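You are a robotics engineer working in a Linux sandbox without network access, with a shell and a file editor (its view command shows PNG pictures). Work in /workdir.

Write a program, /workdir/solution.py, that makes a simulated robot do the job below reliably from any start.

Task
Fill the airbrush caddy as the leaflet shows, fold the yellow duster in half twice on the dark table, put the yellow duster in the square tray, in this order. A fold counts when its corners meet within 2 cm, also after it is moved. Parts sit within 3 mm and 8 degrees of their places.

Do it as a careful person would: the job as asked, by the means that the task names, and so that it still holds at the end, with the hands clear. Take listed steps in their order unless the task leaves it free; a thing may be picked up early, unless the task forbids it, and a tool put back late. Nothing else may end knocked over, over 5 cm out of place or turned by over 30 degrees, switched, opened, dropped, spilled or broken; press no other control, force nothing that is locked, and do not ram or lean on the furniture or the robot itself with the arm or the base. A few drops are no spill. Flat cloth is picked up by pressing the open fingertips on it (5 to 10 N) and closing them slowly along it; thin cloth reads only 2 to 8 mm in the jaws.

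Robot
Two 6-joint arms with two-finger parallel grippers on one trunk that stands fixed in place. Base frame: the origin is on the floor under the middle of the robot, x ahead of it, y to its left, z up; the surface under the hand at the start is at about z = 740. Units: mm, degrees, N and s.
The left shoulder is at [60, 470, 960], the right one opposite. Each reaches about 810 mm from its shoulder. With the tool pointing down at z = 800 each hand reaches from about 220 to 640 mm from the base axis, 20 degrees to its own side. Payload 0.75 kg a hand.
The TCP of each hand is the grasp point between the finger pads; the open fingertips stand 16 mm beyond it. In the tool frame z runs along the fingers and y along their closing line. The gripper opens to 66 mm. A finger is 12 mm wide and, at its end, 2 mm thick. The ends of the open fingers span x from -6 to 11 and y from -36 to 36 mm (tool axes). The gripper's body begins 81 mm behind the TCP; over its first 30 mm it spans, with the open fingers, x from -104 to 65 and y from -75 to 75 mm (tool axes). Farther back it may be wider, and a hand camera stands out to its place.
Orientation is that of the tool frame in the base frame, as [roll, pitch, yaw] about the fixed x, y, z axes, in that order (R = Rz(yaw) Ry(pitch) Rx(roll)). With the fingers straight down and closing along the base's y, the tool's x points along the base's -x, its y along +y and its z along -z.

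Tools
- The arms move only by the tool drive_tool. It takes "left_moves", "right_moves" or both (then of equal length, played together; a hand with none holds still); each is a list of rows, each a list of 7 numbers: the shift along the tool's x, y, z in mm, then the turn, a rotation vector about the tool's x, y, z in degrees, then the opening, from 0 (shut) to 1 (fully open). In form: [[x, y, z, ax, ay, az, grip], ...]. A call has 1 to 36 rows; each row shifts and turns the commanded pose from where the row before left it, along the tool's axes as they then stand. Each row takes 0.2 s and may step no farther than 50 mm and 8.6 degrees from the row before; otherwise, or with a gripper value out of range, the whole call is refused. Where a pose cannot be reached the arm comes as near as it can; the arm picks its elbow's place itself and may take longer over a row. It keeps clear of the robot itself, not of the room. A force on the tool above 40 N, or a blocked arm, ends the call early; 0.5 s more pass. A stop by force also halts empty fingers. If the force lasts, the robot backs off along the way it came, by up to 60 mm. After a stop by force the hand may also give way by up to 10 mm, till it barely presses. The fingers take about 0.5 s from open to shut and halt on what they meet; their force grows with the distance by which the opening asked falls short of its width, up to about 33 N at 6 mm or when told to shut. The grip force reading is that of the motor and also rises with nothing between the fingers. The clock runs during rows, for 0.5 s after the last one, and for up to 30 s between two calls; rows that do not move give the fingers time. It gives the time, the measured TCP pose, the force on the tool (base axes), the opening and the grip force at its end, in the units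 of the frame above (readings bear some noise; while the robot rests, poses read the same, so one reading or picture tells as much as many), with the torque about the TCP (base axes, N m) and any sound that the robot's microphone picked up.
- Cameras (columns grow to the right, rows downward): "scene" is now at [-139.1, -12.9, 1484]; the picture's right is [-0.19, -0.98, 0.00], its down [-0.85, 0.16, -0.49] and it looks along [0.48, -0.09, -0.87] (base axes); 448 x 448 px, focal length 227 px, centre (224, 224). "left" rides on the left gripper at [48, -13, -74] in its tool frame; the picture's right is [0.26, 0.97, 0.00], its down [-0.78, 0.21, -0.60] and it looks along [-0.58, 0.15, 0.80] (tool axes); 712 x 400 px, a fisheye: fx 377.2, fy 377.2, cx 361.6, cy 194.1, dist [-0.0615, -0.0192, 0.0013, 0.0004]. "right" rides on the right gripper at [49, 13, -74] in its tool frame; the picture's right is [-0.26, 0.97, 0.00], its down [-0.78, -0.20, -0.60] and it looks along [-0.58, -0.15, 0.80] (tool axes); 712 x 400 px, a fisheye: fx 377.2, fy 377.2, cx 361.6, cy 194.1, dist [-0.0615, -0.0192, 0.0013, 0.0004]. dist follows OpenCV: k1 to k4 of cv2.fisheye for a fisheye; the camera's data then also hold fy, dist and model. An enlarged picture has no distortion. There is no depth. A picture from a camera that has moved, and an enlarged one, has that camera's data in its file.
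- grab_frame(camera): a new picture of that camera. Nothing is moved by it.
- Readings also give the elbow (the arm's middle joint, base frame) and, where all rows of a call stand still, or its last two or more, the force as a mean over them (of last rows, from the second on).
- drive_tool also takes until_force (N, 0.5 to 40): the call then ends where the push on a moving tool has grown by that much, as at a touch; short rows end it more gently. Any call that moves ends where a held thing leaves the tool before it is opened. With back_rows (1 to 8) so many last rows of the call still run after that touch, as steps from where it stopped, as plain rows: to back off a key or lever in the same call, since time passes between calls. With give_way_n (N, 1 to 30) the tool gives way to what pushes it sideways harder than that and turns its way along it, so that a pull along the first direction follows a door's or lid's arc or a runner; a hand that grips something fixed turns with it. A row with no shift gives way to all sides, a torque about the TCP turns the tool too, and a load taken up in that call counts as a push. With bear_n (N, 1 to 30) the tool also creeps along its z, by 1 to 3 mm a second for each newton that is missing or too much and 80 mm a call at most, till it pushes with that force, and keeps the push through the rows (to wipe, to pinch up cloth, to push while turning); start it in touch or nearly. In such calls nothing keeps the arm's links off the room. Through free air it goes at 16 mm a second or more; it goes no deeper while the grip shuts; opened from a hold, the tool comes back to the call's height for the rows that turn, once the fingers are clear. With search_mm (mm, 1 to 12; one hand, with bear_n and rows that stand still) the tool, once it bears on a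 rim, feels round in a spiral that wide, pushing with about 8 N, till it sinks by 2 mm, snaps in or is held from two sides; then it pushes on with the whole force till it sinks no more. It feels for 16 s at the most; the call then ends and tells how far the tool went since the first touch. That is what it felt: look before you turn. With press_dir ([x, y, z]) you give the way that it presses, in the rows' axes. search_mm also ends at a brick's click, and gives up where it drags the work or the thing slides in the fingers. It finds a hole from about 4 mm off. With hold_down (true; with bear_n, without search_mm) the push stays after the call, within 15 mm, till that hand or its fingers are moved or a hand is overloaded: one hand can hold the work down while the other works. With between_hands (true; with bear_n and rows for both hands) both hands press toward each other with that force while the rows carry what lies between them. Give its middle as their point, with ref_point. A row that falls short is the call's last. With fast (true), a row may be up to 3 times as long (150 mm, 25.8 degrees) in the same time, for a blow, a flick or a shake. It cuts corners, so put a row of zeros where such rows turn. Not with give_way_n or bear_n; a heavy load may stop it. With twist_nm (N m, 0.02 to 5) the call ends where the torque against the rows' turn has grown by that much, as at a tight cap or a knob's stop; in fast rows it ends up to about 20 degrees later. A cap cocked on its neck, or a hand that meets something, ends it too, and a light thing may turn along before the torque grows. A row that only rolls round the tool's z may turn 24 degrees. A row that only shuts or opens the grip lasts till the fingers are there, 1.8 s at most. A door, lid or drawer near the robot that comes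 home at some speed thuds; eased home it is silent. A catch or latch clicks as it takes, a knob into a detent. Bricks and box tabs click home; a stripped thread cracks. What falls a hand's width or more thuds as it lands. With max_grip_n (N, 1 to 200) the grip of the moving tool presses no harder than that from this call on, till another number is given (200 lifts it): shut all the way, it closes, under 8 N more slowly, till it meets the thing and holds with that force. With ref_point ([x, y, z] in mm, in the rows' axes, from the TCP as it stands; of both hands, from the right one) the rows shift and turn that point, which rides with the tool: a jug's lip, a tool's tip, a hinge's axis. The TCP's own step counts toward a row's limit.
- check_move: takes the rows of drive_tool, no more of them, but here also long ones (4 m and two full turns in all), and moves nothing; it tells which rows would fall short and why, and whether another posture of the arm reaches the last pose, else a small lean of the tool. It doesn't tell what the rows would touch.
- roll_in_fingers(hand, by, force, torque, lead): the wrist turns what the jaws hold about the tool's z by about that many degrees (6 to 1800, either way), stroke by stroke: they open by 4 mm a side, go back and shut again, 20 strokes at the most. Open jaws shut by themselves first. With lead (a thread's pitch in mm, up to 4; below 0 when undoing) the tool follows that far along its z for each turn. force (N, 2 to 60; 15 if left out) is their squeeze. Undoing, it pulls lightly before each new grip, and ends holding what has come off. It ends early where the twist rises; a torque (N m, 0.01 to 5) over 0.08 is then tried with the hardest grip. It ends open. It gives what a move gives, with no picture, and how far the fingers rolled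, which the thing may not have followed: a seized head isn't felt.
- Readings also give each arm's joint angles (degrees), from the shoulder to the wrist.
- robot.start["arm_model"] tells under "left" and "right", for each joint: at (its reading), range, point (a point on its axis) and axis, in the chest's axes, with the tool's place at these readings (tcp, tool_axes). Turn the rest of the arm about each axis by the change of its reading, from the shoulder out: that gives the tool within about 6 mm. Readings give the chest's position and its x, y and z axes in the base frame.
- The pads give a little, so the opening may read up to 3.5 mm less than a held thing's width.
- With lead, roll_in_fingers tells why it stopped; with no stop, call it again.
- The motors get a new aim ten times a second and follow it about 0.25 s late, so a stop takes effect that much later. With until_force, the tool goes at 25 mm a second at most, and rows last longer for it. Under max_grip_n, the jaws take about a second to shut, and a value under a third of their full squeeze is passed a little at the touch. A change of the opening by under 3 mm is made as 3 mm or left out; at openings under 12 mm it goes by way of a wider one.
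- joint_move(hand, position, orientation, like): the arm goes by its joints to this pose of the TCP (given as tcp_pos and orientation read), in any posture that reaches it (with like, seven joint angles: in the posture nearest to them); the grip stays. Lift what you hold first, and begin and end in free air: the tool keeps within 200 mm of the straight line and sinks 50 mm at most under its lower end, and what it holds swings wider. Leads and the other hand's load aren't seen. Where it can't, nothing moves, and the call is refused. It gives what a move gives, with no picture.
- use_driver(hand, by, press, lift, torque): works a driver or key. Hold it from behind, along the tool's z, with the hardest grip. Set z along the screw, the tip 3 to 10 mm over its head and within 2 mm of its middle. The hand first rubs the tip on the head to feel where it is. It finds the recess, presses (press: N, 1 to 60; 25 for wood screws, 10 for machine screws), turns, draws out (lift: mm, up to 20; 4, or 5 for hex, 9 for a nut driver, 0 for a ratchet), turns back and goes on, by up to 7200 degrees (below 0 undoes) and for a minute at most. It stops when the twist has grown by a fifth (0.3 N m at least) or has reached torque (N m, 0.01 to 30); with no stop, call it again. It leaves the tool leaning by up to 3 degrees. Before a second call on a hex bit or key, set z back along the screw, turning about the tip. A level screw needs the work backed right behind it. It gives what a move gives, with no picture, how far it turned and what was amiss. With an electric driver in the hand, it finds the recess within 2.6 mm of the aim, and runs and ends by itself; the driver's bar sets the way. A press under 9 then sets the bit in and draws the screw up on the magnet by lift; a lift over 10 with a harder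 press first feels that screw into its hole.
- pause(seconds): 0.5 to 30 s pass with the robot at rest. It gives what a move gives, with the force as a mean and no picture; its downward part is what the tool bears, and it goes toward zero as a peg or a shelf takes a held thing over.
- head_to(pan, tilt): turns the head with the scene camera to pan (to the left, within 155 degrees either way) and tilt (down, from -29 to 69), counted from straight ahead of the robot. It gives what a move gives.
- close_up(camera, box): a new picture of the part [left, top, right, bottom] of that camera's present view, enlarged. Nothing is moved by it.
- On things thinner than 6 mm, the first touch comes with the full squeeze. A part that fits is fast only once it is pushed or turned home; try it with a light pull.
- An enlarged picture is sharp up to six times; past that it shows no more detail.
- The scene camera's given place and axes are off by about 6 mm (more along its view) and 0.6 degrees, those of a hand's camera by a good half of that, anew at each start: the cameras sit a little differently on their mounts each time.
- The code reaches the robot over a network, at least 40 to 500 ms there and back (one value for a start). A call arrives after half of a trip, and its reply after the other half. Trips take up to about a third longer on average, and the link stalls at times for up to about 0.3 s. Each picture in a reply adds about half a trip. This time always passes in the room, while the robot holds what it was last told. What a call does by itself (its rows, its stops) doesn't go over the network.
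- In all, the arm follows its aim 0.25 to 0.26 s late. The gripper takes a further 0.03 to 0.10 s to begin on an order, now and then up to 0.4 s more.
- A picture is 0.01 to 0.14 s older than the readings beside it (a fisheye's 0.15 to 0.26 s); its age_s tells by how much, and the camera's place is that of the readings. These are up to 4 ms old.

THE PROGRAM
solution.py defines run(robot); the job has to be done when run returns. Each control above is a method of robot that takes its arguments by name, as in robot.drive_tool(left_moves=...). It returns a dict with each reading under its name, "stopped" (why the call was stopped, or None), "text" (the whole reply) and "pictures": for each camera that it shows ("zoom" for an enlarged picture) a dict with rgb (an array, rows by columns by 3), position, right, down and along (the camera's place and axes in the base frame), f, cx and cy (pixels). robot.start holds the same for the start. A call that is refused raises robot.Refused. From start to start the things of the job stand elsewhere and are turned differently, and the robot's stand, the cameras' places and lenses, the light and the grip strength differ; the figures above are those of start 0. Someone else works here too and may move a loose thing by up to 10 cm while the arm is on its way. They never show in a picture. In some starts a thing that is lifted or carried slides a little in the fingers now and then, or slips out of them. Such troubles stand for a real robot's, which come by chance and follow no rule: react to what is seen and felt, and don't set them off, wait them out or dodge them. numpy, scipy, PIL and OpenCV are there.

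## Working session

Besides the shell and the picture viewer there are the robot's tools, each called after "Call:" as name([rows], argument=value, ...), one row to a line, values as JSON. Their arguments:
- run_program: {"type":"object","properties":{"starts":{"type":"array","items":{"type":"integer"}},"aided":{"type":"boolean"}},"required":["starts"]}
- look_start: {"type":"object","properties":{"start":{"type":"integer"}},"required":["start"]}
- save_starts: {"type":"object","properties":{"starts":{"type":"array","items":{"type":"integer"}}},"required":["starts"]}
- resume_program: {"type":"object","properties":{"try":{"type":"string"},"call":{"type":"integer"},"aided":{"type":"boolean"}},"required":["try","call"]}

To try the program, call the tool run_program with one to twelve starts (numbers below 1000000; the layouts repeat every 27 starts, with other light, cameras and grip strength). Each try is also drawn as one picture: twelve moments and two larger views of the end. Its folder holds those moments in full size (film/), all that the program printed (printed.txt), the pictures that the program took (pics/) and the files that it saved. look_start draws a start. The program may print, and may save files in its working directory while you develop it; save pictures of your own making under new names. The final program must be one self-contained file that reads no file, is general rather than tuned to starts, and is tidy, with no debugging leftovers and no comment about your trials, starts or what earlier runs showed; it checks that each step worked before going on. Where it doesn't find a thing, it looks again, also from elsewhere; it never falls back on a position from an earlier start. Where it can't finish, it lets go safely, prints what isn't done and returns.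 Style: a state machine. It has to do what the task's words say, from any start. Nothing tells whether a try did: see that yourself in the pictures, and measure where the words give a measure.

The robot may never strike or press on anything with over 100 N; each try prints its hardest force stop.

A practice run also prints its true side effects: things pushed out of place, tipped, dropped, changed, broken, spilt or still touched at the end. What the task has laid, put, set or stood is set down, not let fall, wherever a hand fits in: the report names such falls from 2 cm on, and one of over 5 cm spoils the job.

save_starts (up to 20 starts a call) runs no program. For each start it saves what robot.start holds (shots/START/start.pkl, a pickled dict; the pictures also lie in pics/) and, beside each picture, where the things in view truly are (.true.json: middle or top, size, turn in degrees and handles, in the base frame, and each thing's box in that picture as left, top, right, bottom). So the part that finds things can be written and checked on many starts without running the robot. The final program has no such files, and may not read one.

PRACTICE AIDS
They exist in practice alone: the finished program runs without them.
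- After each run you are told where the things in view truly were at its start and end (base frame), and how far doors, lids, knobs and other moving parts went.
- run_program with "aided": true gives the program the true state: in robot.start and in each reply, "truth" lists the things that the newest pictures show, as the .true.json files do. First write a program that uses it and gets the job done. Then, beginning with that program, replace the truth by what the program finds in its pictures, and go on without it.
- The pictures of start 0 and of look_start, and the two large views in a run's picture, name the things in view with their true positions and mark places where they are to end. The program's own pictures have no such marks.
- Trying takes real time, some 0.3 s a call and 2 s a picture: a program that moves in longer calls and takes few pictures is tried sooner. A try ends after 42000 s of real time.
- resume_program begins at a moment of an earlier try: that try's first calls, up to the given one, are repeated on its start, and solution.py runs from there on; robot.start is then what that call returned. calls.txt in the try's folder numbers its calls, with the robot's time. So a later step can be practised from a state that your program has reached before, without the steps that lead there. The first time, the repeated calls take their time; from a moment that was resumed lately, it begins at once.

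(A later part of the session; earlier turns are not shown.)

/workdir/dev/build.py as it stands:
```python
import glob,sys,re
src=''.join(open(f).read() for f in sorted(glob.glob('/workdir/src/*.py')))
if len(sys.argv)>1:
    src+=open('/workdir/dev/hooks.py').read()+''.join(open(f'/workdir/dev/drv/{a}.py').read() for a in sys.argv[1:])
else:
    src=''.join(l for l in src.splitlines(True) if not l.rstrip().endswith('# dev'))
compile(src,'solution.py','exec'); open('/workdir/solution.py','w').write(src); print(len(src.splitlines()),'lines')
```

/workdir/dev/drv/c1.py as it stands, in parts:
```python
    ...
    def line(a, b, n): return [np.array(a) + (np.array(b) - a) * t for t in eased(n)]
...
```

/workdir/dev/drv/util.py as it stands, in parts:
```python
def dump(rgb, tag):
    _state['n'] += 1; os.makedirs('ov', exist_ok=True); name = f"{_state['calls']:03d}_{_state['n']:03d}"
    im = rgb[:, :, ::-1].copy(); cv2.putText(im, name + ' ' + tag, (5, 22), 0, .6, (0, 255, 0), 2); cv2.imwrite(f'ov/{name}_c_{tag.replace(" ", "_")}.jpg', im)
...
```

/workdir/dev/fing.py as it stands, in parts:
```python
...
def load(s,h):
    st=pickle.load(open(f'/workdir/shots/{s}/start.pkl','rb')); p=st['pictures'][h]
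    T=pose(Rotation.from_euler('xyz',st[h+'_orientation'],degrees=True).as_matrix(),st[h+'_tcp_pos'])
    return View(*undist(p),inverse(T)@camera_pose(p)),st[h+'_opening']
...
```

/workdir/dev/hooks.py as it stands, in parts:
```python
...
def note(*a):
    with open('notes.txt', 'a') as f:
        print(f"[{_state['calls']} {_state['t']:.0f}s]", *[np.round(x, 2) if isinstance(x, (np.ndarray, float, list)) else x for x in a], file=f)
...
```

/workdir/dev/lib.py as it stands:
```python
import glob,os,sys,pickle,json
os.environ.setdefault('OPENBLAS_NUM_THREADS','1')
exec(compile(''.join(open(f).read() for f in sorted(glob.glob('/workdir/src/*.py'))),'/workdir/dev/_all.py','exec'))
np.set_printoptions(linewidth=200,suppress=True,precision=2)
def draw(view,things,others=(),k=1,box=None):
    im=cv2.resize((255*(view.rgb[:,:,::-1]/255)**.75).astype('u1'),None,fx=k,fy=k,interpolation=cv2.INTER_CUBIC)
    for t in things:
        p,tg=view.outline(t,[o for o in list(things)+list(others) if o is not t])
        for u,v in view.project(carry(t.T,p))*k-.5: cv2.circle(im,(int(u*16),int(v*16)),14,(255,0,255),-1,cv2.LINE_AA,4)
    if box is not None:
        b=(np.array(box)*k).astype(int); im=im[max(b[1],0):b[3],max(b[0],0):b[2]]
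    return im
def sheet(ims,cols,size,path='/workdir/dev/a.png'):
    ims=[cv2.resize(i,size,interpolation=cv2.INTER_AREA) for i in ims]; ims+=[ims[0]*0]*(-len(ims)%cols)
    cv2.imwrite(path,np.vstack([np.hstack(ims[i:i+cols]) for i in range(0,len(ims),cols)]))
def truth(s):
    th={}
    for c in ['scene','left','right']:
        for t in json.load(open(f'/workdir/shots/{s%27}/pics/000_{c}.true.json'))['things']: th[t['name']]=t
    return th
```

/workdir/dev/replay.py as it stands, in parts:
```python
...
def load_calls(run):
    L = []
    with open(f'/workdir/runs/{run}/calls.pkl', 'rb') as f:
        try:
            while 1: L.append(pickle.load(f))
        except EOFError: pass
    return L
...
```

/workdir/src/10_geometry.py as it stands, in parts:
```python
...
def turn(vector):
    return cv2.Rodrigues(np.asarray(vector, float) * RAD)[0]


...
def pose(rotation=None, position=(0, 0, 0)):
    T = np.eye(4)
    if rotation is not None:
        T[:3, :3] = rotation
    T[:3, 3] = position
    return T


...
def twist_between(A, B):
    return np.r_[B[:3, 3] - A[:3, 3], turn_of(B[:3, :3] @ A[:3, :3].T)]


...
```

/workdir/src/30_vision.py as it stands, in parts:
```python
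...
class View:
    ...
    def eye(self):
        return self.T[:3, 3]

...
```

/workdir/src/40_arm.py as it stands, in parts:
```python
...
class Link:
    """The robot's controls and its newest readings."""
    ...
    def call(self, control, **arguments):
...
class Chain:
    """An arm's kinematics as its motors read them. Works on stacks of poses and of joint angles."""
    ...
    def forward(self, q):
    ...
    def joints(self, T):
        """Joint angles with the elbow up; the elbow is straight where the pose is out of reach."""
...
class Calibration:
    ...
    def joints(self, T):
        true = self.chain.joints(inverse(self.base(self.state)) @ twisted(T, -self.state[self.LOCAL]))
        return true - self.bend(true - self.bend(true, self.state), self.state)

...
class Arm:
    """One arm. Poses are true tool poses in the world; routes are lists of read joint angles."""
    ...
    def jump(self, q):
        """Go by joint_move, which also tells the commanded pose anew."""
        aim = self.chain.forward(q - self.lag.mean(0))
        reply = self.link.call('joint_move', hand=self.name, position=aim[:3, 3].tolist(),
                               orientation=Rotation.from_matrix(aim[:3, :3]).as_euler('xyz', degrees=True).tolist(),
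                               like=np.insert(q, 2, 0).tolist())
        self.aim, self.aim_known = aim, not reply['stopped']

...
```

```bash
cd /workdir/dev; cat > fr1.py <<'E'
"""Extract commanded and read joint angles for each drive call."""
from lib import *
import replay as R
def rd(r, n): return pose(Rotation.from_euler('xyz', r[n + '_orientation'], degrees=True).as_matrix(), r[n + '_tcp_pos'])
for run in sys.argv[1:]:
    calls = R.load_calls(run); out = []; aim = {'left': None, 'right': None}; last = None
    for i, (c, k, r) in enumerate(calls):
        if c == 'joint_move':
            aim[k['hand']] = pose(Rotation.from_euler('xyz', k['orientation'], degrees=True).as_matrix(), k['position'])
        if c == 'drive_tool':
            for n, side in (('left', 1), ('right', -1)):
                if n + '_moves' not in k: continue
                ch = Chain(side); T = aim[n]
                if T is not None:
                    qs = [ch.joints(T)]
                    for row in k[n + '_moves']:
                        T = T @ pose(turn(row[3:6]), row[:3]); qs.append(ch.joints(T))
                    out.append(dict(run=run, n=i + 1, arm=n, cmd=np.array(qs), q0=ch.joints(rd(last, n)), q1=ch.joints(rd(r, n)), f=np.array(r[n + '_wrist_force']), tq=np.array(r[n + '_wrist_torque']), t0=last['time_s'], t1=r['time_s'], opts=[x for x in k if 'moves' not in x], stopped=r['stopped'], opening=r[n + '_opening']))
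                aim[n] = T
                if r['stopped'] or 'bear_n' in k or 'short by' in r['text']: aim[n] = None
        if 'left_tcp_pos' in r: last = r
    pickle.dump(out, open(f'cache/fr_{run}.pkl', 'wb'))
E
python fr1.py $(ls ../runs | grep ^023); cat > fr2.py <<'E'
from lib import *
L=pickle.load(open(f'cache/fr_{sys.argv[1]}.pkl','rb'))
a,b=int(sys.argv[2]),int(sys.argv[3])
np.set_printoptions(precision=2,floatmode='fixed',sign=' ')
for e in L:
    if a<=e['n']<=b: print(e['n'],len(e['cmd'])-1,'dcmd',e['cmd'][-1]-e['cmd'][0],'dq',e['q1']-e['q0'],'lag',e['q1']-e['cmd'][-1])
E
python fr2.py 023_start1141 255 275; echo; python fr2.py 023_start1169 80 98
```

```text
255 4 dcmd [-1.25  3.21 -2.24  0.63  0.65 -0.70] dq [-0.98  3.43 -1.38  0.74  0.32 -0.76] lag [ 0.31  0.91  0.49  0.03 -0.28  0.27]
256 3 dcmd [ 0.46 -2.05  0.98  0.00  0.00  0.00] dq [ 0.01 -0.92  0.64 -0.00 -0.02  0.01] lag [-0.14  2.04  0.14  0.02 -0.29  0.29]
257 3 dcmd [ 0.02  1.73 -0.63 -0.00  0.00 -0.00] dq [ 0.03  0.30 -0.00 -0.02  0.10 -0.07] lag [-0.12  0.61  0.77  0.01 -0.19  0.22]
259 5 dcmd [ 0.09  2.77 -0.09 -0.39 -2.83  0.41] dq [-0.03  2.90 -0.32 -0.18 -2.67  0.08] lag [-0.24  0.74  0.53  0.22 -0.03 -0.12]
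260 3 dcmd [ 0.05 -0.00  0.74 -0.00  0.00  0.00] dq [ 0.02  0.11  0.04  0.01 -0.16  0.02] lag [-0.27  0.85 -0.17  0.23 -0.18 -0.10]
261 3 dcmd [ 0.04 -1.59  0.26 -0.00 -0.00  0.00] dq [ 0.19 -0.40  0.46 -0.09 -0.06  0.29] lag [-0.12  2.05  0.04  0.14 -0.24  0.19]
262 6 dcmd [-0.00 -0.00  0.00 -0.00  0.00 -0.00] dq [ 0.12 -0.18  0.28 -0.23  0.10 -0.04] lag [ 0.00  1.87  0.32 -0.09 -0.13  0.15]
263 22 dcmd [ -3.95   3.72 -26.84  -6.27   4.88 -63.23] dq [ -3.51   2.61 -26.16  -6.14   4.80 -62.67] lag [ 0.45  0.75  1.00  0.04 -0.22  0.71]
264 22 dcmd [ -4.87  16.03 -18.22  -8.85 -22.27 -81.56] dq [ -4.98  15.97 -18.29  -8.86 -22.26 -82.20] lag [ 0.34  0.69  0.93  0.03 -0.20  0.07]
266 3 dcmd [ 0.64  3.45 -4.76 -0.72  1.46 -0.33] dq [ 0.08  3.16 -4.21 -0.62  1.52 -0.09] lag [-0.22  0.39  1.48  0.13 -0.14  0.31]
268 3 dcmd [ 0.08  1.47 -2.34 -0.15  0.86 -0.26] dq [ 0.01  1.27 -1.88 -0.08  0.57 -0.11] lag [-0.30  0.20  1.94  0.20 -0.44  0.46]
269 3 dcmd [ 0.02  0.06 -0.08 -0.00 -0.00  0.00] dq [ 0.02  0.67 -1.04 -0.05  0.42 -0.05] lag [-0.29  0.81  0.97  0.15 -0.02  0.41]
270 3 dcmd [ 0.05 -1.47  0.46 -0.00 -0.00  0.00] dq [ 0.09 -0.12 -0.14 -0.25  0.32 -0.06] lag [-0.26  2.16  0.37 -0.11  0.30  0.35]
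271 3 dcmd [ 0.08  1.74 -1.14 -0.00 -0.00  0.00] dq [ 0.00 -0.14 -1.68  0.14  0.44 -0.14] lag [-0.33  0.28 -0.16  0.04  0.74  0.21]
272 10 dcmd [-0.00  0.27  2.32 -0.19 -1.27  0.65] dq [ 0.07  0.79  2.60 -0.17 -1.82  0.42] lag [-0.27  0.80  0.11  0.06  0.19 -0.02]
273 4 dcmd [-0.69  0.53  0.47 -0.00 -0.97  0.30] dq [-0.05  0.12  0.43 -0.03 -0.69  0.11] lag [ 0.36  0.40  0.07  0.03  0.47 -0.21]
274 4 dcmd [ 0.00 -0.00  0.00 -0.00 -0.00 -0.00] dq [-0.04 -0.57  0.25 -0.03 -0.01  0.26] lag [ 0.33 -0.17  0.31  0.00  0.46  0.05]
275 8 dcmd [ 0.00 -3.60 -4.84  0.71  6.58 -2.03] dq [-0.00 -1.86 -2.89  0.75  5.43 -1.78] lag [ 0.32  1.57  2.27  0.04 -0.69  0.29]

80 4 dcmd [ 0.01  1.97  0.36  0.00 -2.12 -0.10] dq [-0.17  2.13  0.16  0.42 -1.79 -0.51] lag [ 0.33  0.87  0.06  0.07  0.28  0.25]
82 5 dcmd [ 0.66  2.33  0.44 -0.36 -2.84  0.43] dq [ 0.05  2.16  0.39 -0.34 -2.67  0.13] lag [-0.27  0.70  0.01  0.08  0.44 -0.06]
83 3 dcmd [-0.00  0.33 -0.81  0.00 -0.00 -0.00] dq [ 0.05  0.28  0.05 -0.06 -0.22  0.20] lag [-0.22  0.65  0.87  0.02  0.23  0.14]
84 6 dcmd [-0.00 -0.00  0.00 -0.00 -0.00  0.00] dq [ 0.02  0.18 -0.26  0.07  0.07 -0.33] lag [-0.20  0.83  0.61  0.09  0.30 -0.18]
85 11 dcmd [  6.53   5.51 -21.48   0.60  16.50  -3.65] dq [  6.54   4.97 -20.47   0.44  15.78  -3.16] lag [-0.20  0.29  1.62 -0.07 -0.43  0.30]
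87 4 dcmd [ 0.06  1.32  1.37 -0.52 -2.45  0.60] dq [-0.02  1.92 -0.05 -0.24 -1.28  0.15] lag [-0.27  0.89  0.19  0.21  0.74 -0.15]
89 3 dcmd [ 0.00 -1.55  0.23  0.00 -0.66  0.00] dq [ 0.01 -0.08  0.28 -0.20 -1.23  0.11] lag [-0.26  2.36  0.25  0.01  0.17 -0.04]
90 3 dcmd [ 0.05 -0.19  0.31  0.00 -0.00  0.00] dq [-0.00 -0.21  0.38  0.01 -0.27  0.02] lag [-0.31  2.34  0.31  0.01 -0.10 -0.02]
91 3 dcmd [ 0.03 -0.16  0.24 -0.00 -0.00  0.00] dq [ 0.02 -0.04  0.03 -0.00  0.00  0.02] lag [-0.32  2.47  0.11  0.01 -0.09 -0.00]
92 3 dcmd [ 0.02 -0.08  0.10  0.00 -0.00  0.00] dq [ 0.01 -0.06  0.03 -0.00  0.04  0.01] lag [-0.32  2.49  0.04  0.01 -0.06  0.01]
93 5 dcmd [-0.78  2.67 -1.33  0.35 -0.87 -0.49] dq [ 0.01  0.82 -0.96  0.01  0.04  0.01] lag [ 0.47  0.64  0.40 -0.33  0.86  0.50]
94 3 dcmd [ 0.00 -2.72  0.69 -0.01  2.05  0.03] dq [-0.02 -0.92  0.52  0.05  1.11 -0.13] lag [ 0.45  2.43  0.23 -0.27 -0.09  0.35]
96 4 dcmd [-0.19 -2.03  4.83  0.59 -6.11 -0.47] dq [-0.21 -2.04  4.70  0.67 -5.94 -0.46] lag [ 0.43  2.42  0.10 -0.19  0.08  0.36]
97 3 dcmd [ 0.00  0.00  0.22  0.00 -0.00  0.00] dq [-0.03 -0.17  0.64 -0.01 -0.47  0.00] lag [ 0.40  2.25  0.52 -0.20 -0.39  0.36]
98 5 dcmd [ 0.74  2.50 -1.02 -0.00 -0.94 -0.04] dq [-0.01  0.54 -0.37 -0.03 -0.68 -0.04] lag [-0.36  0.29  1.16 -0.23 -0.13  0.36]
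```

```bash
cd /workdir/dev; python -c "import matplotlib; print(matplotlib.__version__)"; cat > fr3.py <<'E'
from lib import *
L=[e for f in sorted(glob.glob('cache/fr_023*.pkl')) for e in pickle.load(open(f,'rb')) if e['arm']=='left' and e['n']<330 and not e['opts'] and not e['stopped']]
W=330
im=np.full((3*W,6*W,3),255,np.uint8)
def plot(r,c,x,y,xr,yr,col,title):
    o=np.array([c*W,r*W])
    cv2.rectangle(im,tuple(o),tuple(o+W-1),(0,0,0))
    f=lambda x,y:(int(o[0]+(x-xr[0])/(xr[1]-xr[0])*W),int(o[1]+W-(y-yr[0])/(yr[1]-yr[0])*W))
    for g in np.arange(np.ceil(yr[0]*2)/2,yr[1],.5): cv2.line(im,f(xr[0],g),f(xr[1],g),(150,150,150) if g==0 else (225,225,225))
    cv2.line(im,f(0,yr[0]),f(0,yr[1]),(150,150,150))
    for a,b,k in zip(x,y,col):
        if xr[0]<a<xr[1] and yr[0]<b<yr[1]: cv2.circle(im,f(a,b),1,k,-1)
    cv2.putText(im,title,tuple(o+(4,14)),0,.45,(0,0,0))
for j in range(6):
    yr=(-1,3) if j in(1,2) else (-1.5,1.5)
    S=[e for e in L if len(e['cmd'])<=7]
    pre=np.array([e['q0'][j]-e['cmd'][-1][j] for e in S]); post=np.array([e['q1'][j]-e['cmd'][-1][j] for e in S])
    plot(0,j,pre,post,(-4,5) if j in(1,2) else (-3,3),yr,[(0,0,255) if len(e['cmd'])==4 else (255,0,0) for e in S],f'J{j+1} short: lag after vs error before')
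    S=[e for e in L if len(e['cmd'])>9]
    plot(1,j,[np.clip(e['cmd'][-1][j]-e['cmd'][-5][j],-9,9) for e in S],[e['q1'][j]-e['cmd'][-1][j] for e in S],(-10,10),yr,[(0,0,0)]*len(S),'long: lag vs last travel')
    S=[e for e in L if abs(e['cmd'][:,j]-e['cmd'][0,j]).max()<.02]
    plot(2,j,[e['q0'][j]-e['cmd'][-1][j] for e in S],[e['q1'][j]-e['q0'][j] for e in S],yr,(-1.5,1.5),[(0,0,0)]*len(S),'no command: dq vs lag before')
cv2.imwrite('a.png',im)
E
python fr3.py
```

```text
Traceback (most recent call last):
  File "<string>", line 1, in <module>
    import matplotlib; print(matplotlib.__version__)
    ^^^^^^^^^^^^^^^^^
ModuleNotFoundError: No module named 'matplotlib'
```

View /workdir/dev/a.png

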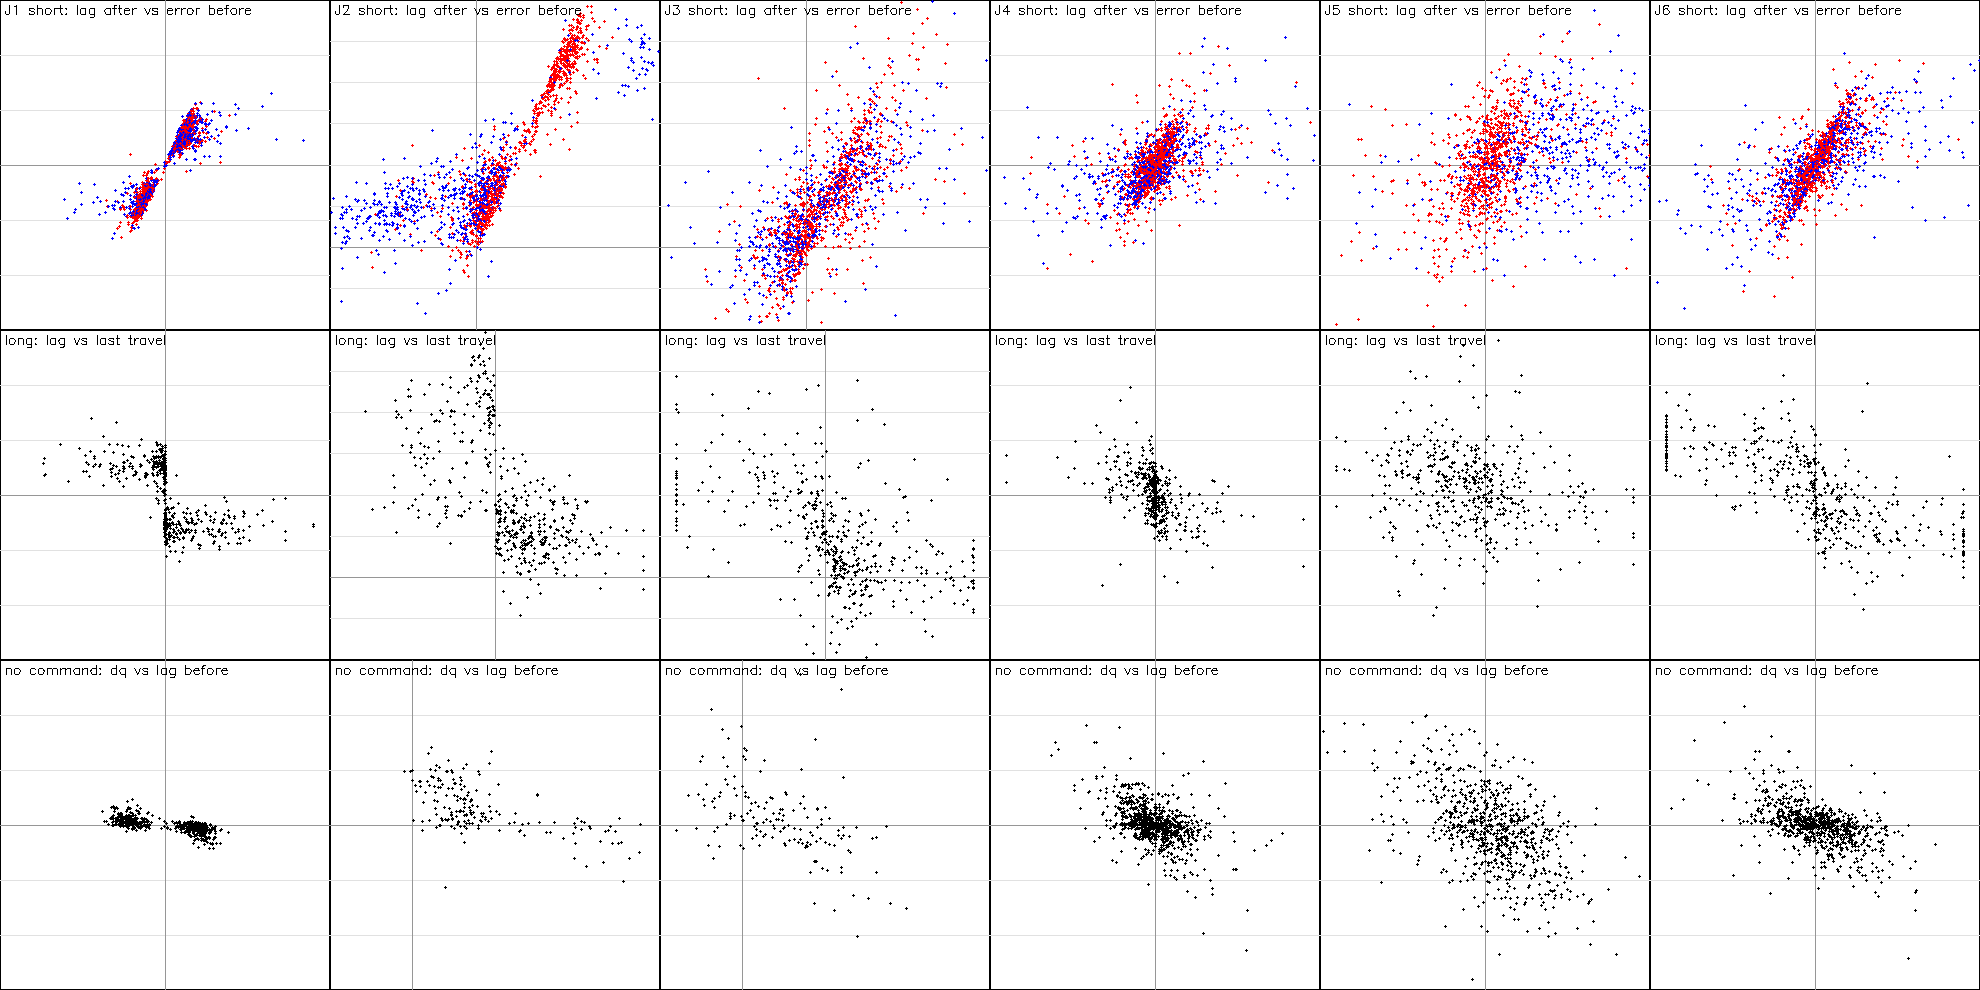

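```bash
cd /workdir/dev; cat > fr4.py <<'E'
from lib import *
import replay as R
def rd(r, n): return pose(Rotation.from_euler('xyz', r[n + '_orientation'], degrees=True).as_matrix(), r[n + '_tcp_pos'])
calls=R.load_calls('023_start1141'); ch=Chain(1); D=[];P_=[]
for i,(c,k,r) in enumerate(calls[:380]):
    if 'left_tcp_pos' in r:
        qj=np.delete(np.array(r['left_joint angles']),2); q=ch.joints(rd(r,'left')); D.append(q-qj); P_.append(twist_between(ch.forward(qj),rd(r,'left')))
        if 262<=i+1<=275: print(i+1,c,r['time_s'],qj,q-qj,P_[-1],r['left_wrist_force'])
D=np.array(D);P_=np.array(P_);print(D.mean(0),D.std(0),P_.mean(0),P_.std(0))
for n in (268,269,270,271): print(calls[n-1][2]['text'].split('left_tcp')[0], [l for l in calls[n-1][2]['text'].split('\n') if not l.startswith(('left_','right_','chest','head','time'))])
E
python fr4.py
```

```text
262 drive_tool 479.6 [42.4 44.  77.7 -0.2 80.7  1.8] [-0.04 -0.11  0.17  0.04 -0.15  0.04] [-0.07  0.29  0.07 -0.07 -0.05  0.1 ] [2.0, -1.0, -0.5]
263 drive_tool 485.0 [ 38.9  46.5  51.7  -6.3  85.4 -60.9] [-0.05 -0.    0.01  0.   -0.05  0.07] [ 0.36  0.29 -0.07 -0.03 -0.04  0.11] [-8.7, 7.2, -0.4]
264 drive_tool 490.2 [  33.9   62.3   33.7  -15.2   62.9 -143.1] [-0.03  0.17 -0.28  0.04  0.19  0.07] [ 0.19  0.27 -0.41 -0.02  0.08  0.15] [-4.1, 1.3, 0.9]
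266 drive_tool 492.0 [  33.9   65.6   29.3  -15.8   64.5 -143.1] [ 0.05  0.03 -0.09  0.02  0.11 -0.02] [-0.37 -0.41  0.11  0.02  0.05 -0.03] [-9.5, 5.6, 0.6]
268 drive_tool 493.6 [  34.    67.    27.2  -15.9   65.2 -143.3] [-0.05 -0.1   0.13  0.04 -0.02  0.07] [ 0.07  0.44  0.32 -0.06  0.03  0.11] [-12.8, 9.0, 0.7]
269 drive_tool 494.9 [  34.    67.4   26.6  -15.9   65.4 -143.3] [-0.03  0.17 -0.31 -0.01  0.2   0.02] [ 0.22  0.34 -0.25  0.03  0.04  0.1 ] [-12.3, 9.1, 1.3]
270 drive_tool 496.1 [  34.    67.4   26.2  -16.1   65.9 -143.4] [ 0.06  0.05 -0.05 -0.06  0.02  0.06] [-0.24 -0.45 -0.22  0.04 -0.02 -0.01] [-5.4, 4.2, -2.8]
271 drive_tool 497.4 [  34.1   67.2   24.8  -16.1   66.1 -143.4] [-0.04  0.11 -0.33  0.08  0.26 -0.08] [ 0.13  0.25  0.48 -0.01  0.07  0.04] [-18.3, 12.7, 2.8]
272 drive_tool 500.0 [  34.1   68.    27.3  -16.2   64.4 -143. ] [ 0.03  0.1  -0.23  0.01  0.14 -0.06] [-0.06 -0.37  0.16  0.02  0.01 -0.05] [-1.8, 1.2, 2.2]
273 drive_tool 501.4 [  34.1   68.1   27.8  -16.3   63.6 -142.9] [-0.02  0.12 -0.3   0.08  0.25 -0.05] [ 0.03  0.16  0.13 -0.    0.09  0.05] [-6.7, 2.8, 7.3]
274 drive_tool 503.5 [  34.    67.9   27.3  -16.2   64.  -142.8] [ 0.04 -0.25  0.45 -0.04 -0.16  0.11] [-0.55 -0.07  0.22  0.01  0.01  0.01] [-21.2, 13.7, 4.5]
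275 drive_tool 505.7 [  34.    65.9   24.7  -15.5   69.3 -144.5] [ 0.04 -0.11  0.16  0.01 -0.03  0.03] [-0.38 -0.29  0.28 -0.01  0.02 -0.02] [0.2, -1.3, -2.7]
[-0.   -0.01  0.02  0.01 -0.03  0.04] [0.03 0.06 0.11 0.06 0.09 0.07] [ 0.01 -0.02  0.01 -0.02 -0.01  0.05] [0.27 0.3  0.35 0.05 0.06 0.06]
time_s: 493.6
 ["left joints allow a turn about the tool's z of: [30.0, -310.0]", 'stops so far: 1, the hardest at 40 N']
time_s: 494.9
 ["left joints allow a turn about the tool's z of: [30.0, -310.0]", 'stops so far: 1, the hardest at 40 N']
time_s: 496.1
 ["left joints allow a turn about the tool's z of: [30.0, -310.0]", 'stops so far: 1, the hardest at 40 N']
time_s: 497.4
 ["left joints allow a turn about the tool's z of: [30.0, -310.0]", 'stops so far: 1, the hardest at 40 N']
```

```bash
cd /workdir/dev; cat > drv/p1.py <<'E'

def run(robot):
    n = int(os.getcwd().split('start')[-1]); note('WALL', time.strftime('%H:%M:%S'))
    link = Link(robot); arm = Arm(link, 'left'); ch = arm.chain
    q0 = np.array([10, 40, 60, 0, 75, 0.]) if n % 2 else np.array([25, 35, 80, 20, 50, 30.])
    arm.jump(q0); cmd = [ch.joints(arm.aim)]
    def go(tag, *steps, zeros=1):
        rows = []; T = ch.forward(cmd[0]); before = arm.q; c0 = cmd[0]
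        for s in steps:
            cmd[0] = cmd[0] + s; G = ch.forward(cmd[0]); tw = twist_between(T, G)
            rows.append([*(tw[:3] @ T[:3, :3]), *(tw[3:] @ T[:3, :3]), 1]); T = G
        link.call('drive_tool', left_moves=rows + [[0] * 6 + [1]] * zeros)
        note(tag, 'dcmd', cmd[0] - c0, 'dq', arm.q - before, 'lag', arm.q - cmd[0])
    def rest(s):
        before = arm.q; link.call('pause', seconds=s); note('pause', s, 'dq', arm.q - before, 'lag', arm.q - cmd[0])
    E = np.eye(6); rest(1); go('zero'); go('zero')
    go('move', E[1] * 1.5 + E[2] * .7 - E[4] * 1.2, E[1] * 1.5 + E[2] * .7 - E[4] * 1.2); rest(.5); rest(1); go('zero')
    if n % 4 < 2:
        for j in (4, 2):
            for s in (1, -1):
                for k in range(7): go(f'J{j+1}', E[j] * .25 * s)
                rest(.5)
    else:
        for k in range(6): go('J2 flip', E[1] * 1.4 * (-1) ** (k + 1))
        for k in range(6): go('J2', E[1] * .15)
        for k in range(6):
            go('move', *[(E[1] * .6 + E[2] * .4 - E[4] * 1) * (-1) ** (k + 1)] * 3); rest(.5)
    note('WALL', time.strftime('%H:%M:%S'))
E
python build.py p1
```

```text
2678 lines
```

Call:
run_program(starts=[1352,1353])

```text
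start 1352: the program ran to its end; ended at 41 s after 40 calls; force stops 0; side effects: none; picture: runs/024_start1352/film.png
truly, at the start (base frame, mm): airbrush middle [367.0, 230.0, 756.0], turned -90.0 degrees; red paint bottle middle [319.0, 181.0, 771.0], turned 84.0 degrees; yellow paint bottle middle [432.0, 212.0, 781.0], turned 35.0 degrees; blue paint bottle middle [471.0, 9.0, 772.0], turned -12.0 degrees; green paint bottle middle [334.0, 402.0, 771.0], turned -67.0 degrees; cleaner bottle middle [559.0, 452.0, 755.0], turned 0.0 degrees; large colour cup middle [427.0, -1.0, 756.0], turned 179.0 degrees; small colour cup middle [387.0, 380.0, 763.0], turned -174.0 degrees; moisture trap middle [491.0, 156.0, 772.0], turned 22.0 degrees; brass hose coupler middle [478.0, 200.0, 765.0], turned 162.0 degrees; nozzle pot middle [383.0, 59.0, 750.0], turned -178.0 degrees; needle oil bottle middle [319.0, 356.0, 761.0], turned 18.0 degrees; yellow duster middle [472.0, -74.0, 741.0], its own corners [[605.0, -210.0, 741.0], [609.0, 50.0, 741.0], [346.0, 57.0, 741.0], [342.0, -203.0, 741.0]], 100% lying open; dark table top [550.0, -50.0, 740.0], turned -90.0 degrees; square tray top [471.0, -345.0, 744.0], turned 90.0 degrees; square tray middle [471.0, -345.0, 751.0], turned -90.0 degrees
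truly, at the end (base frame, mm): airbrush middle [367.0, 230.0, 756.0], turned -90.0 degrees; red paint bottle middle [319.0, 181.0, 771.0], turned 84.0 degrees; yellow paint bottle middle [432.0, 212.0, 781.0], turned 35.0 degrees; blue paint bottle middle [471.0, 9.0, 772.0], turned -12.0 degrees; green paint bottle middle [334.0, 402.0, 771.0], turned -67.0 degrees; cleaner bottle middle [559.0, 452.0, 755.0], turned 0.0 degrees; large colour cup middle [427.0, -1.0, 756.0], turned 179.0 degrees; small colour cup middle [387.0, 380.0, 763.0], turned -174.0 degrees; moisture trap middle [491.0, 156.0, 772.0], turned 22.0 degrees; brass hose coupler middle [478.0, 200.0, 765.0], turned 162.0 degrees; nozzle pot middle [383.0, 59.0, 750.0], turned -178.0 degrees; needle oil bottle middle [319.0, 356.0, 761.0], turned 18.0 degrees; yellow duster middle [472.0, -74.0, 741.0], its own corners [[605.0, -210.0, 741.0], [609.0, 50.0, 741.0], [346.0, 57.0, 741.0], [342.0, -203.0, 741.0]], 100% lying open; dark table top [550.0, -50.0, 740.0], turned -90.0 degrees; square tray top [471.0, -345.0, 744.0], turned 90.0 degrees; airbrush project board middle [511.0, 240.0, 745.0], turned -90.0 degrees

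start 1353: the program ran to its end; ended at 56 s after 40 calls; force stops 0; side effects: none; picture: runs/024_start1353/film.png
truly, at the start (base frame, mm): airbrush middle [342.0, 180.0, 756.0], turned -97.0 degrees; red paint bottle middle [504.0, -108.0, 772.0], turned 118.0 degrees; yellow paint bottle middle [496.0, 88.0, 781.0], turned 78.0 degrees; blue paint bottle middle [468.0, 14.0, 781.0], turned -123.0 degrees; green paint bottle middle [348.0, 11.0, 781.0], turned -152.0 degrees; cleaner bottle middle [342.0, -49.0, 775.0], turned -89.0 degrees; large colour cup middle [475.0, 307.0, 758.0], turned -17.0 degrees; small colour cup middle [407.0, 123.0, 763.0], turned -8.0 degrees; moisture trap middle [488.0, 134.0, 772.0], turned -47.0 degrees; brass hose coupler middle [425.0, 196.0, 765.0], turned 23.0 degrees; nozzle pot middle [444.0, -72.0, 755.0], turned -129.0 degrees; needle oil bottle middle [318.0, 76.0, 761.0], turned 23.0 degrees; yellow duster middle [472.0, -174.0, 741.0], its own corners [[605.0, -310.0, 741.0], [609.0, -50.0, 741.0], [346.0, -43.0, 741.0], [342.0, -303.0, 741.0]], 100% lying open; dark table top [550.0, -150.0, 740.0], turned -90.0 degrees; square tray top [471.0, -445.0, 744.0], turned 90.0 degrees; airbrush project board middle [511.0, 140.0, 745.0], turned -90.0 degrees
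truly, at the end (base frame, mm): airbrush middle [342.0, 180.0, 756.0], turned -97.0 degrees; red paint bottle middle [504.0, -108.0, 772.0], turned 118.0 degrees; yellow paint bottle middle [496.0, 88.0, 781.0], turned 78.0 degrees; blue paint bottle middle [468.0, 14.0, 781.0], turned -123.0 degrees; green paint bottle middle [348.0, 11.0, 781.0], turned -152.0 degrees; cleaner bottle middle [342.0, -49.0, 775.0], turned -89.0 degrees; large colour cup middle [475.0, 307.0, 758.0], turned -17.0 degrees; small colour cup middle [407.0, 123.0, 763.0], turned -8.0 degrees; moisture trap middle [488.0, 134.0, 772.0], turned -47.0 degrees; brass hose coupler middle [425.0, 196.0, 765.0], turned 23.0 degrees; nozzle pot middle [444.0, -72.0, 755.0], turned -129.0 degrees; needle oil bottle middle [318.0, 76.0, 761.0], turned 23.0 degrees; yellow duster middle [472.0, -174.0, 741.0], its own corners [[605.0, -310.0, 741.0], [609.0, -50.0, 741.0], [346.0, -43.0, 741.0], [342.0, -303.0, 741.0]], 100% lying open; dark table top [550.0, -150.0, 740.0], turned -90.0 degrees; square tray top [471.0, -445.0, 744.0], turned 90.0 degrees; airbrush caddy middle [602.0, 140.0, 760.0], turned -90.0 degrees
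```

Call:
run_program(starts=[1354,1355])

```text
start 1354: the program ran to its end; ended at 38 s after 32 calls; force stops 0; side effects: none; picture: runs/025_start1354/film.png
truly, at the start (base frame, mm): airbrush middle [317.0, 230.0, 756.0], turned -90.0 degrees; red paint bottle middle [498.0, 13.0, 772.0], turned -20.0 degrees; yellow paint bottle middle [405.0, 8.0, 772.0], turned 119.0 degrees; blue paint bottle middle [423.0, 69.0, 772.0], turned 170.0 degrees; green paint bottle middle [265.0, 248.0, 771.0], turned -6.0 degrees; cleaner bottle middle [322.0, 115.0, 784.0], turned 62.0 degrees; large colour cup middle [412.0, 200.0, 765.0], turned 35.0 degrees; small colour cup middle [266.0, 77.0, 753.0], turned 106.0 degrees; moisture trap middle [327.0, 406.0, 762.0], turned -132.0 degrees; brass hose coupler middle [356.0, 4.0, 756.0], turned 89.0 degrees; nozzle pot middle [404.0, 150.0, 764.0], turned -168.0 degrees; needle oil bottle middle [458.0, 404.0, 761.0], turned -77.0 degrees; yellow duster middle [422.0, -74.0, 741.0], its own corners [[555.0, -210.0, 741.0], [559.0, 50.0, 741.0], [296.0, 57.0, 741.0], [292.0, -203.0, 741.0]], 100% lying open; dark table top [500.0, -50.0, 740.0], turned -90.0 degrees; square tray top [421.0, -345.0, 744.0], turned 90.0 degrees; airbrush project board middle [461.0, 240.0, 745.0], turned -90.0 degrees
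truly, at the end (base frame, mm): airbrush middle [317.0, 230.0, 756.0], turned -90.0 degrees; red paint bottle middle [498.0, 13.0, 772.0], turned -20.0 degrees; yellow paint bottle middle [405.0, 8.0, 772.0], turned 119.0 degrees; blue paint bottle middle [423.0, 69.0, 772.0], turned 170.0 degrees; green paint bottle middle [265.0, 248.0, 771.0], turned -6.0 degrees; cleaner bottle middle [322.0, 115.0, 784.0], turned 62.0 degrees; large colour cup middle [412.0, 200.0, 765.0], turned 35.0 degrees; small colour cup middle [266.0, 77.0, 753.0], turned 106.0 degrees; moisture trap middle [327.0, 406.0, 762.0], turned -132.0 degrees; brass hose coupler middle [356.0, 4.0, 756.0], turned 89.0 degrees; nozzle pot middle [404.0, 150.0, 764.0], turned -168.0 degrees; needle oil bottle middle [458.0, 404.0, 761.0], turned -77.0 degrees; yellow duster middle [422.0, -74.0, 741.0], its own corners [[555.0, -210.0, 741.0], [559.0, 50.0, 741.0], [296.0, 57.0, 741.0], [292.0, -203.0, 741.0]], 100% lying open; dark table top [500.0, -50.0, 740.0], turned -90.0 degrees; square tray top [421.0, -345.0, 744.0], turned 90.0 degrees; airbrush caddy middle [552.0, 240.0, 760.0], turned -90.0 degrees

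start 1355: the program ran to its end; ended at 45 s after 32 calls; force stops 0; side effects: none; picture: runs/025_start1355/film.png
truly, at the start (base frame, mm): airbrush middle [417.0, 280.0, 756.0], turned -90.0 degrees; red paint bottle middle [481.0, 232.0, 781.0], turned -90.0 degrees; yellow paint bottle middle [514.0, 471.0, 752.0], turned 0.0 degrees; blue paint bottle middle [514.0, 158.0, 781.0], turned -157.0 degrees; green paint bottle middle [533.0, 372.0, 781.0], turned -19.0 degrees; cleaner bottle middle [528.0, 244.0, 784.0], turned -23.0 degrees; large colour cup middle [417.0, 156.0, 765.0], turned 58.0 degrees; small colour cup middle [508.0, 62.0, 754.0], turned 93.0 degrees; moisture trap middle [519.0, -6.0, 763.0], turned -55.0 degrees; brass hose coupler middle [418.0, 435.0, 765.0], turned 90.0 degrees; nozzle pot middle [366.0, 432.0, 754.0], turned 104.0 degrees; needle oil bottle middle [353.0, 299.0, 761.0], turned 44.0 degrees; yellow duster middle [522.0, -23.0, 741.0], its own corners [[655.0, -160.0, 741.0], [659.0, 101.0, 741.0], [396.0, 108.0, 741.0], [392.0, -153.0, 741.0]], 100% lying open; dark table top [599.0, 0.0, 740.0], turned -90.0 degrees; square tray top [521.0, -295.0, 744.0], turned 90.0 degrees; airbrush project board middle [561.0, 290.0, 745.0], turned -90.0 degrees
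truly, at the end (base frame, mm): airbrush middle [417.0, 280.0, 756.0], turned -90.0 degrees; red paint bottle middle [481.0, 232.0, 781.0], turned -90.0 degrees; yellow paint bottle middle [514.0, 471.0, 752.0], turned 0.0 degrees; blue paint bottle middle [514.0, 158.0, 781.0], turned -157.0 degrees; green paint bottle middle [533.0, 372.0, 781.0], turned -19.0 degrees; cleaner bottle middle [528.0, 244.0, 784.0], turned -23.0 degrees; large colour cup middle [417.0, 156.0, 765.0], turned 58.0 degrees; small colour cup middle [508.0, 62.0, 754.0], turned 93.0 degrees; moisture trap middle [519.0, -6.0, 763.0], turned -55.0 degrees; brass hose coupler middle [418.0, 435.0, 765.0], turned 90.0 degrees; nozzle pot middle [366.0, 432.0, 754.0], turned 104.0 degrees; needle oil bottle middle [353.0, 299.0, 761.0], turned 44.0 degrees; yellow duster middle [522.0, -23.0, 741.0], its own corners [[655.0, -160.0, 741.0], [659.0, 101.0, 741.0], [396.0, 108.0, 741.0], [392.0, -153.0, 741.0]], 100% lying open; dark table top [599.0, 0.0, 740.0], turned -90.0 degrees; square tray top [521.0, -295.0, 744.0], turned 90.0 degrees; airbrush caddy middle [652.0, 290.0, 760.0], turned -90.0 degrees
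```

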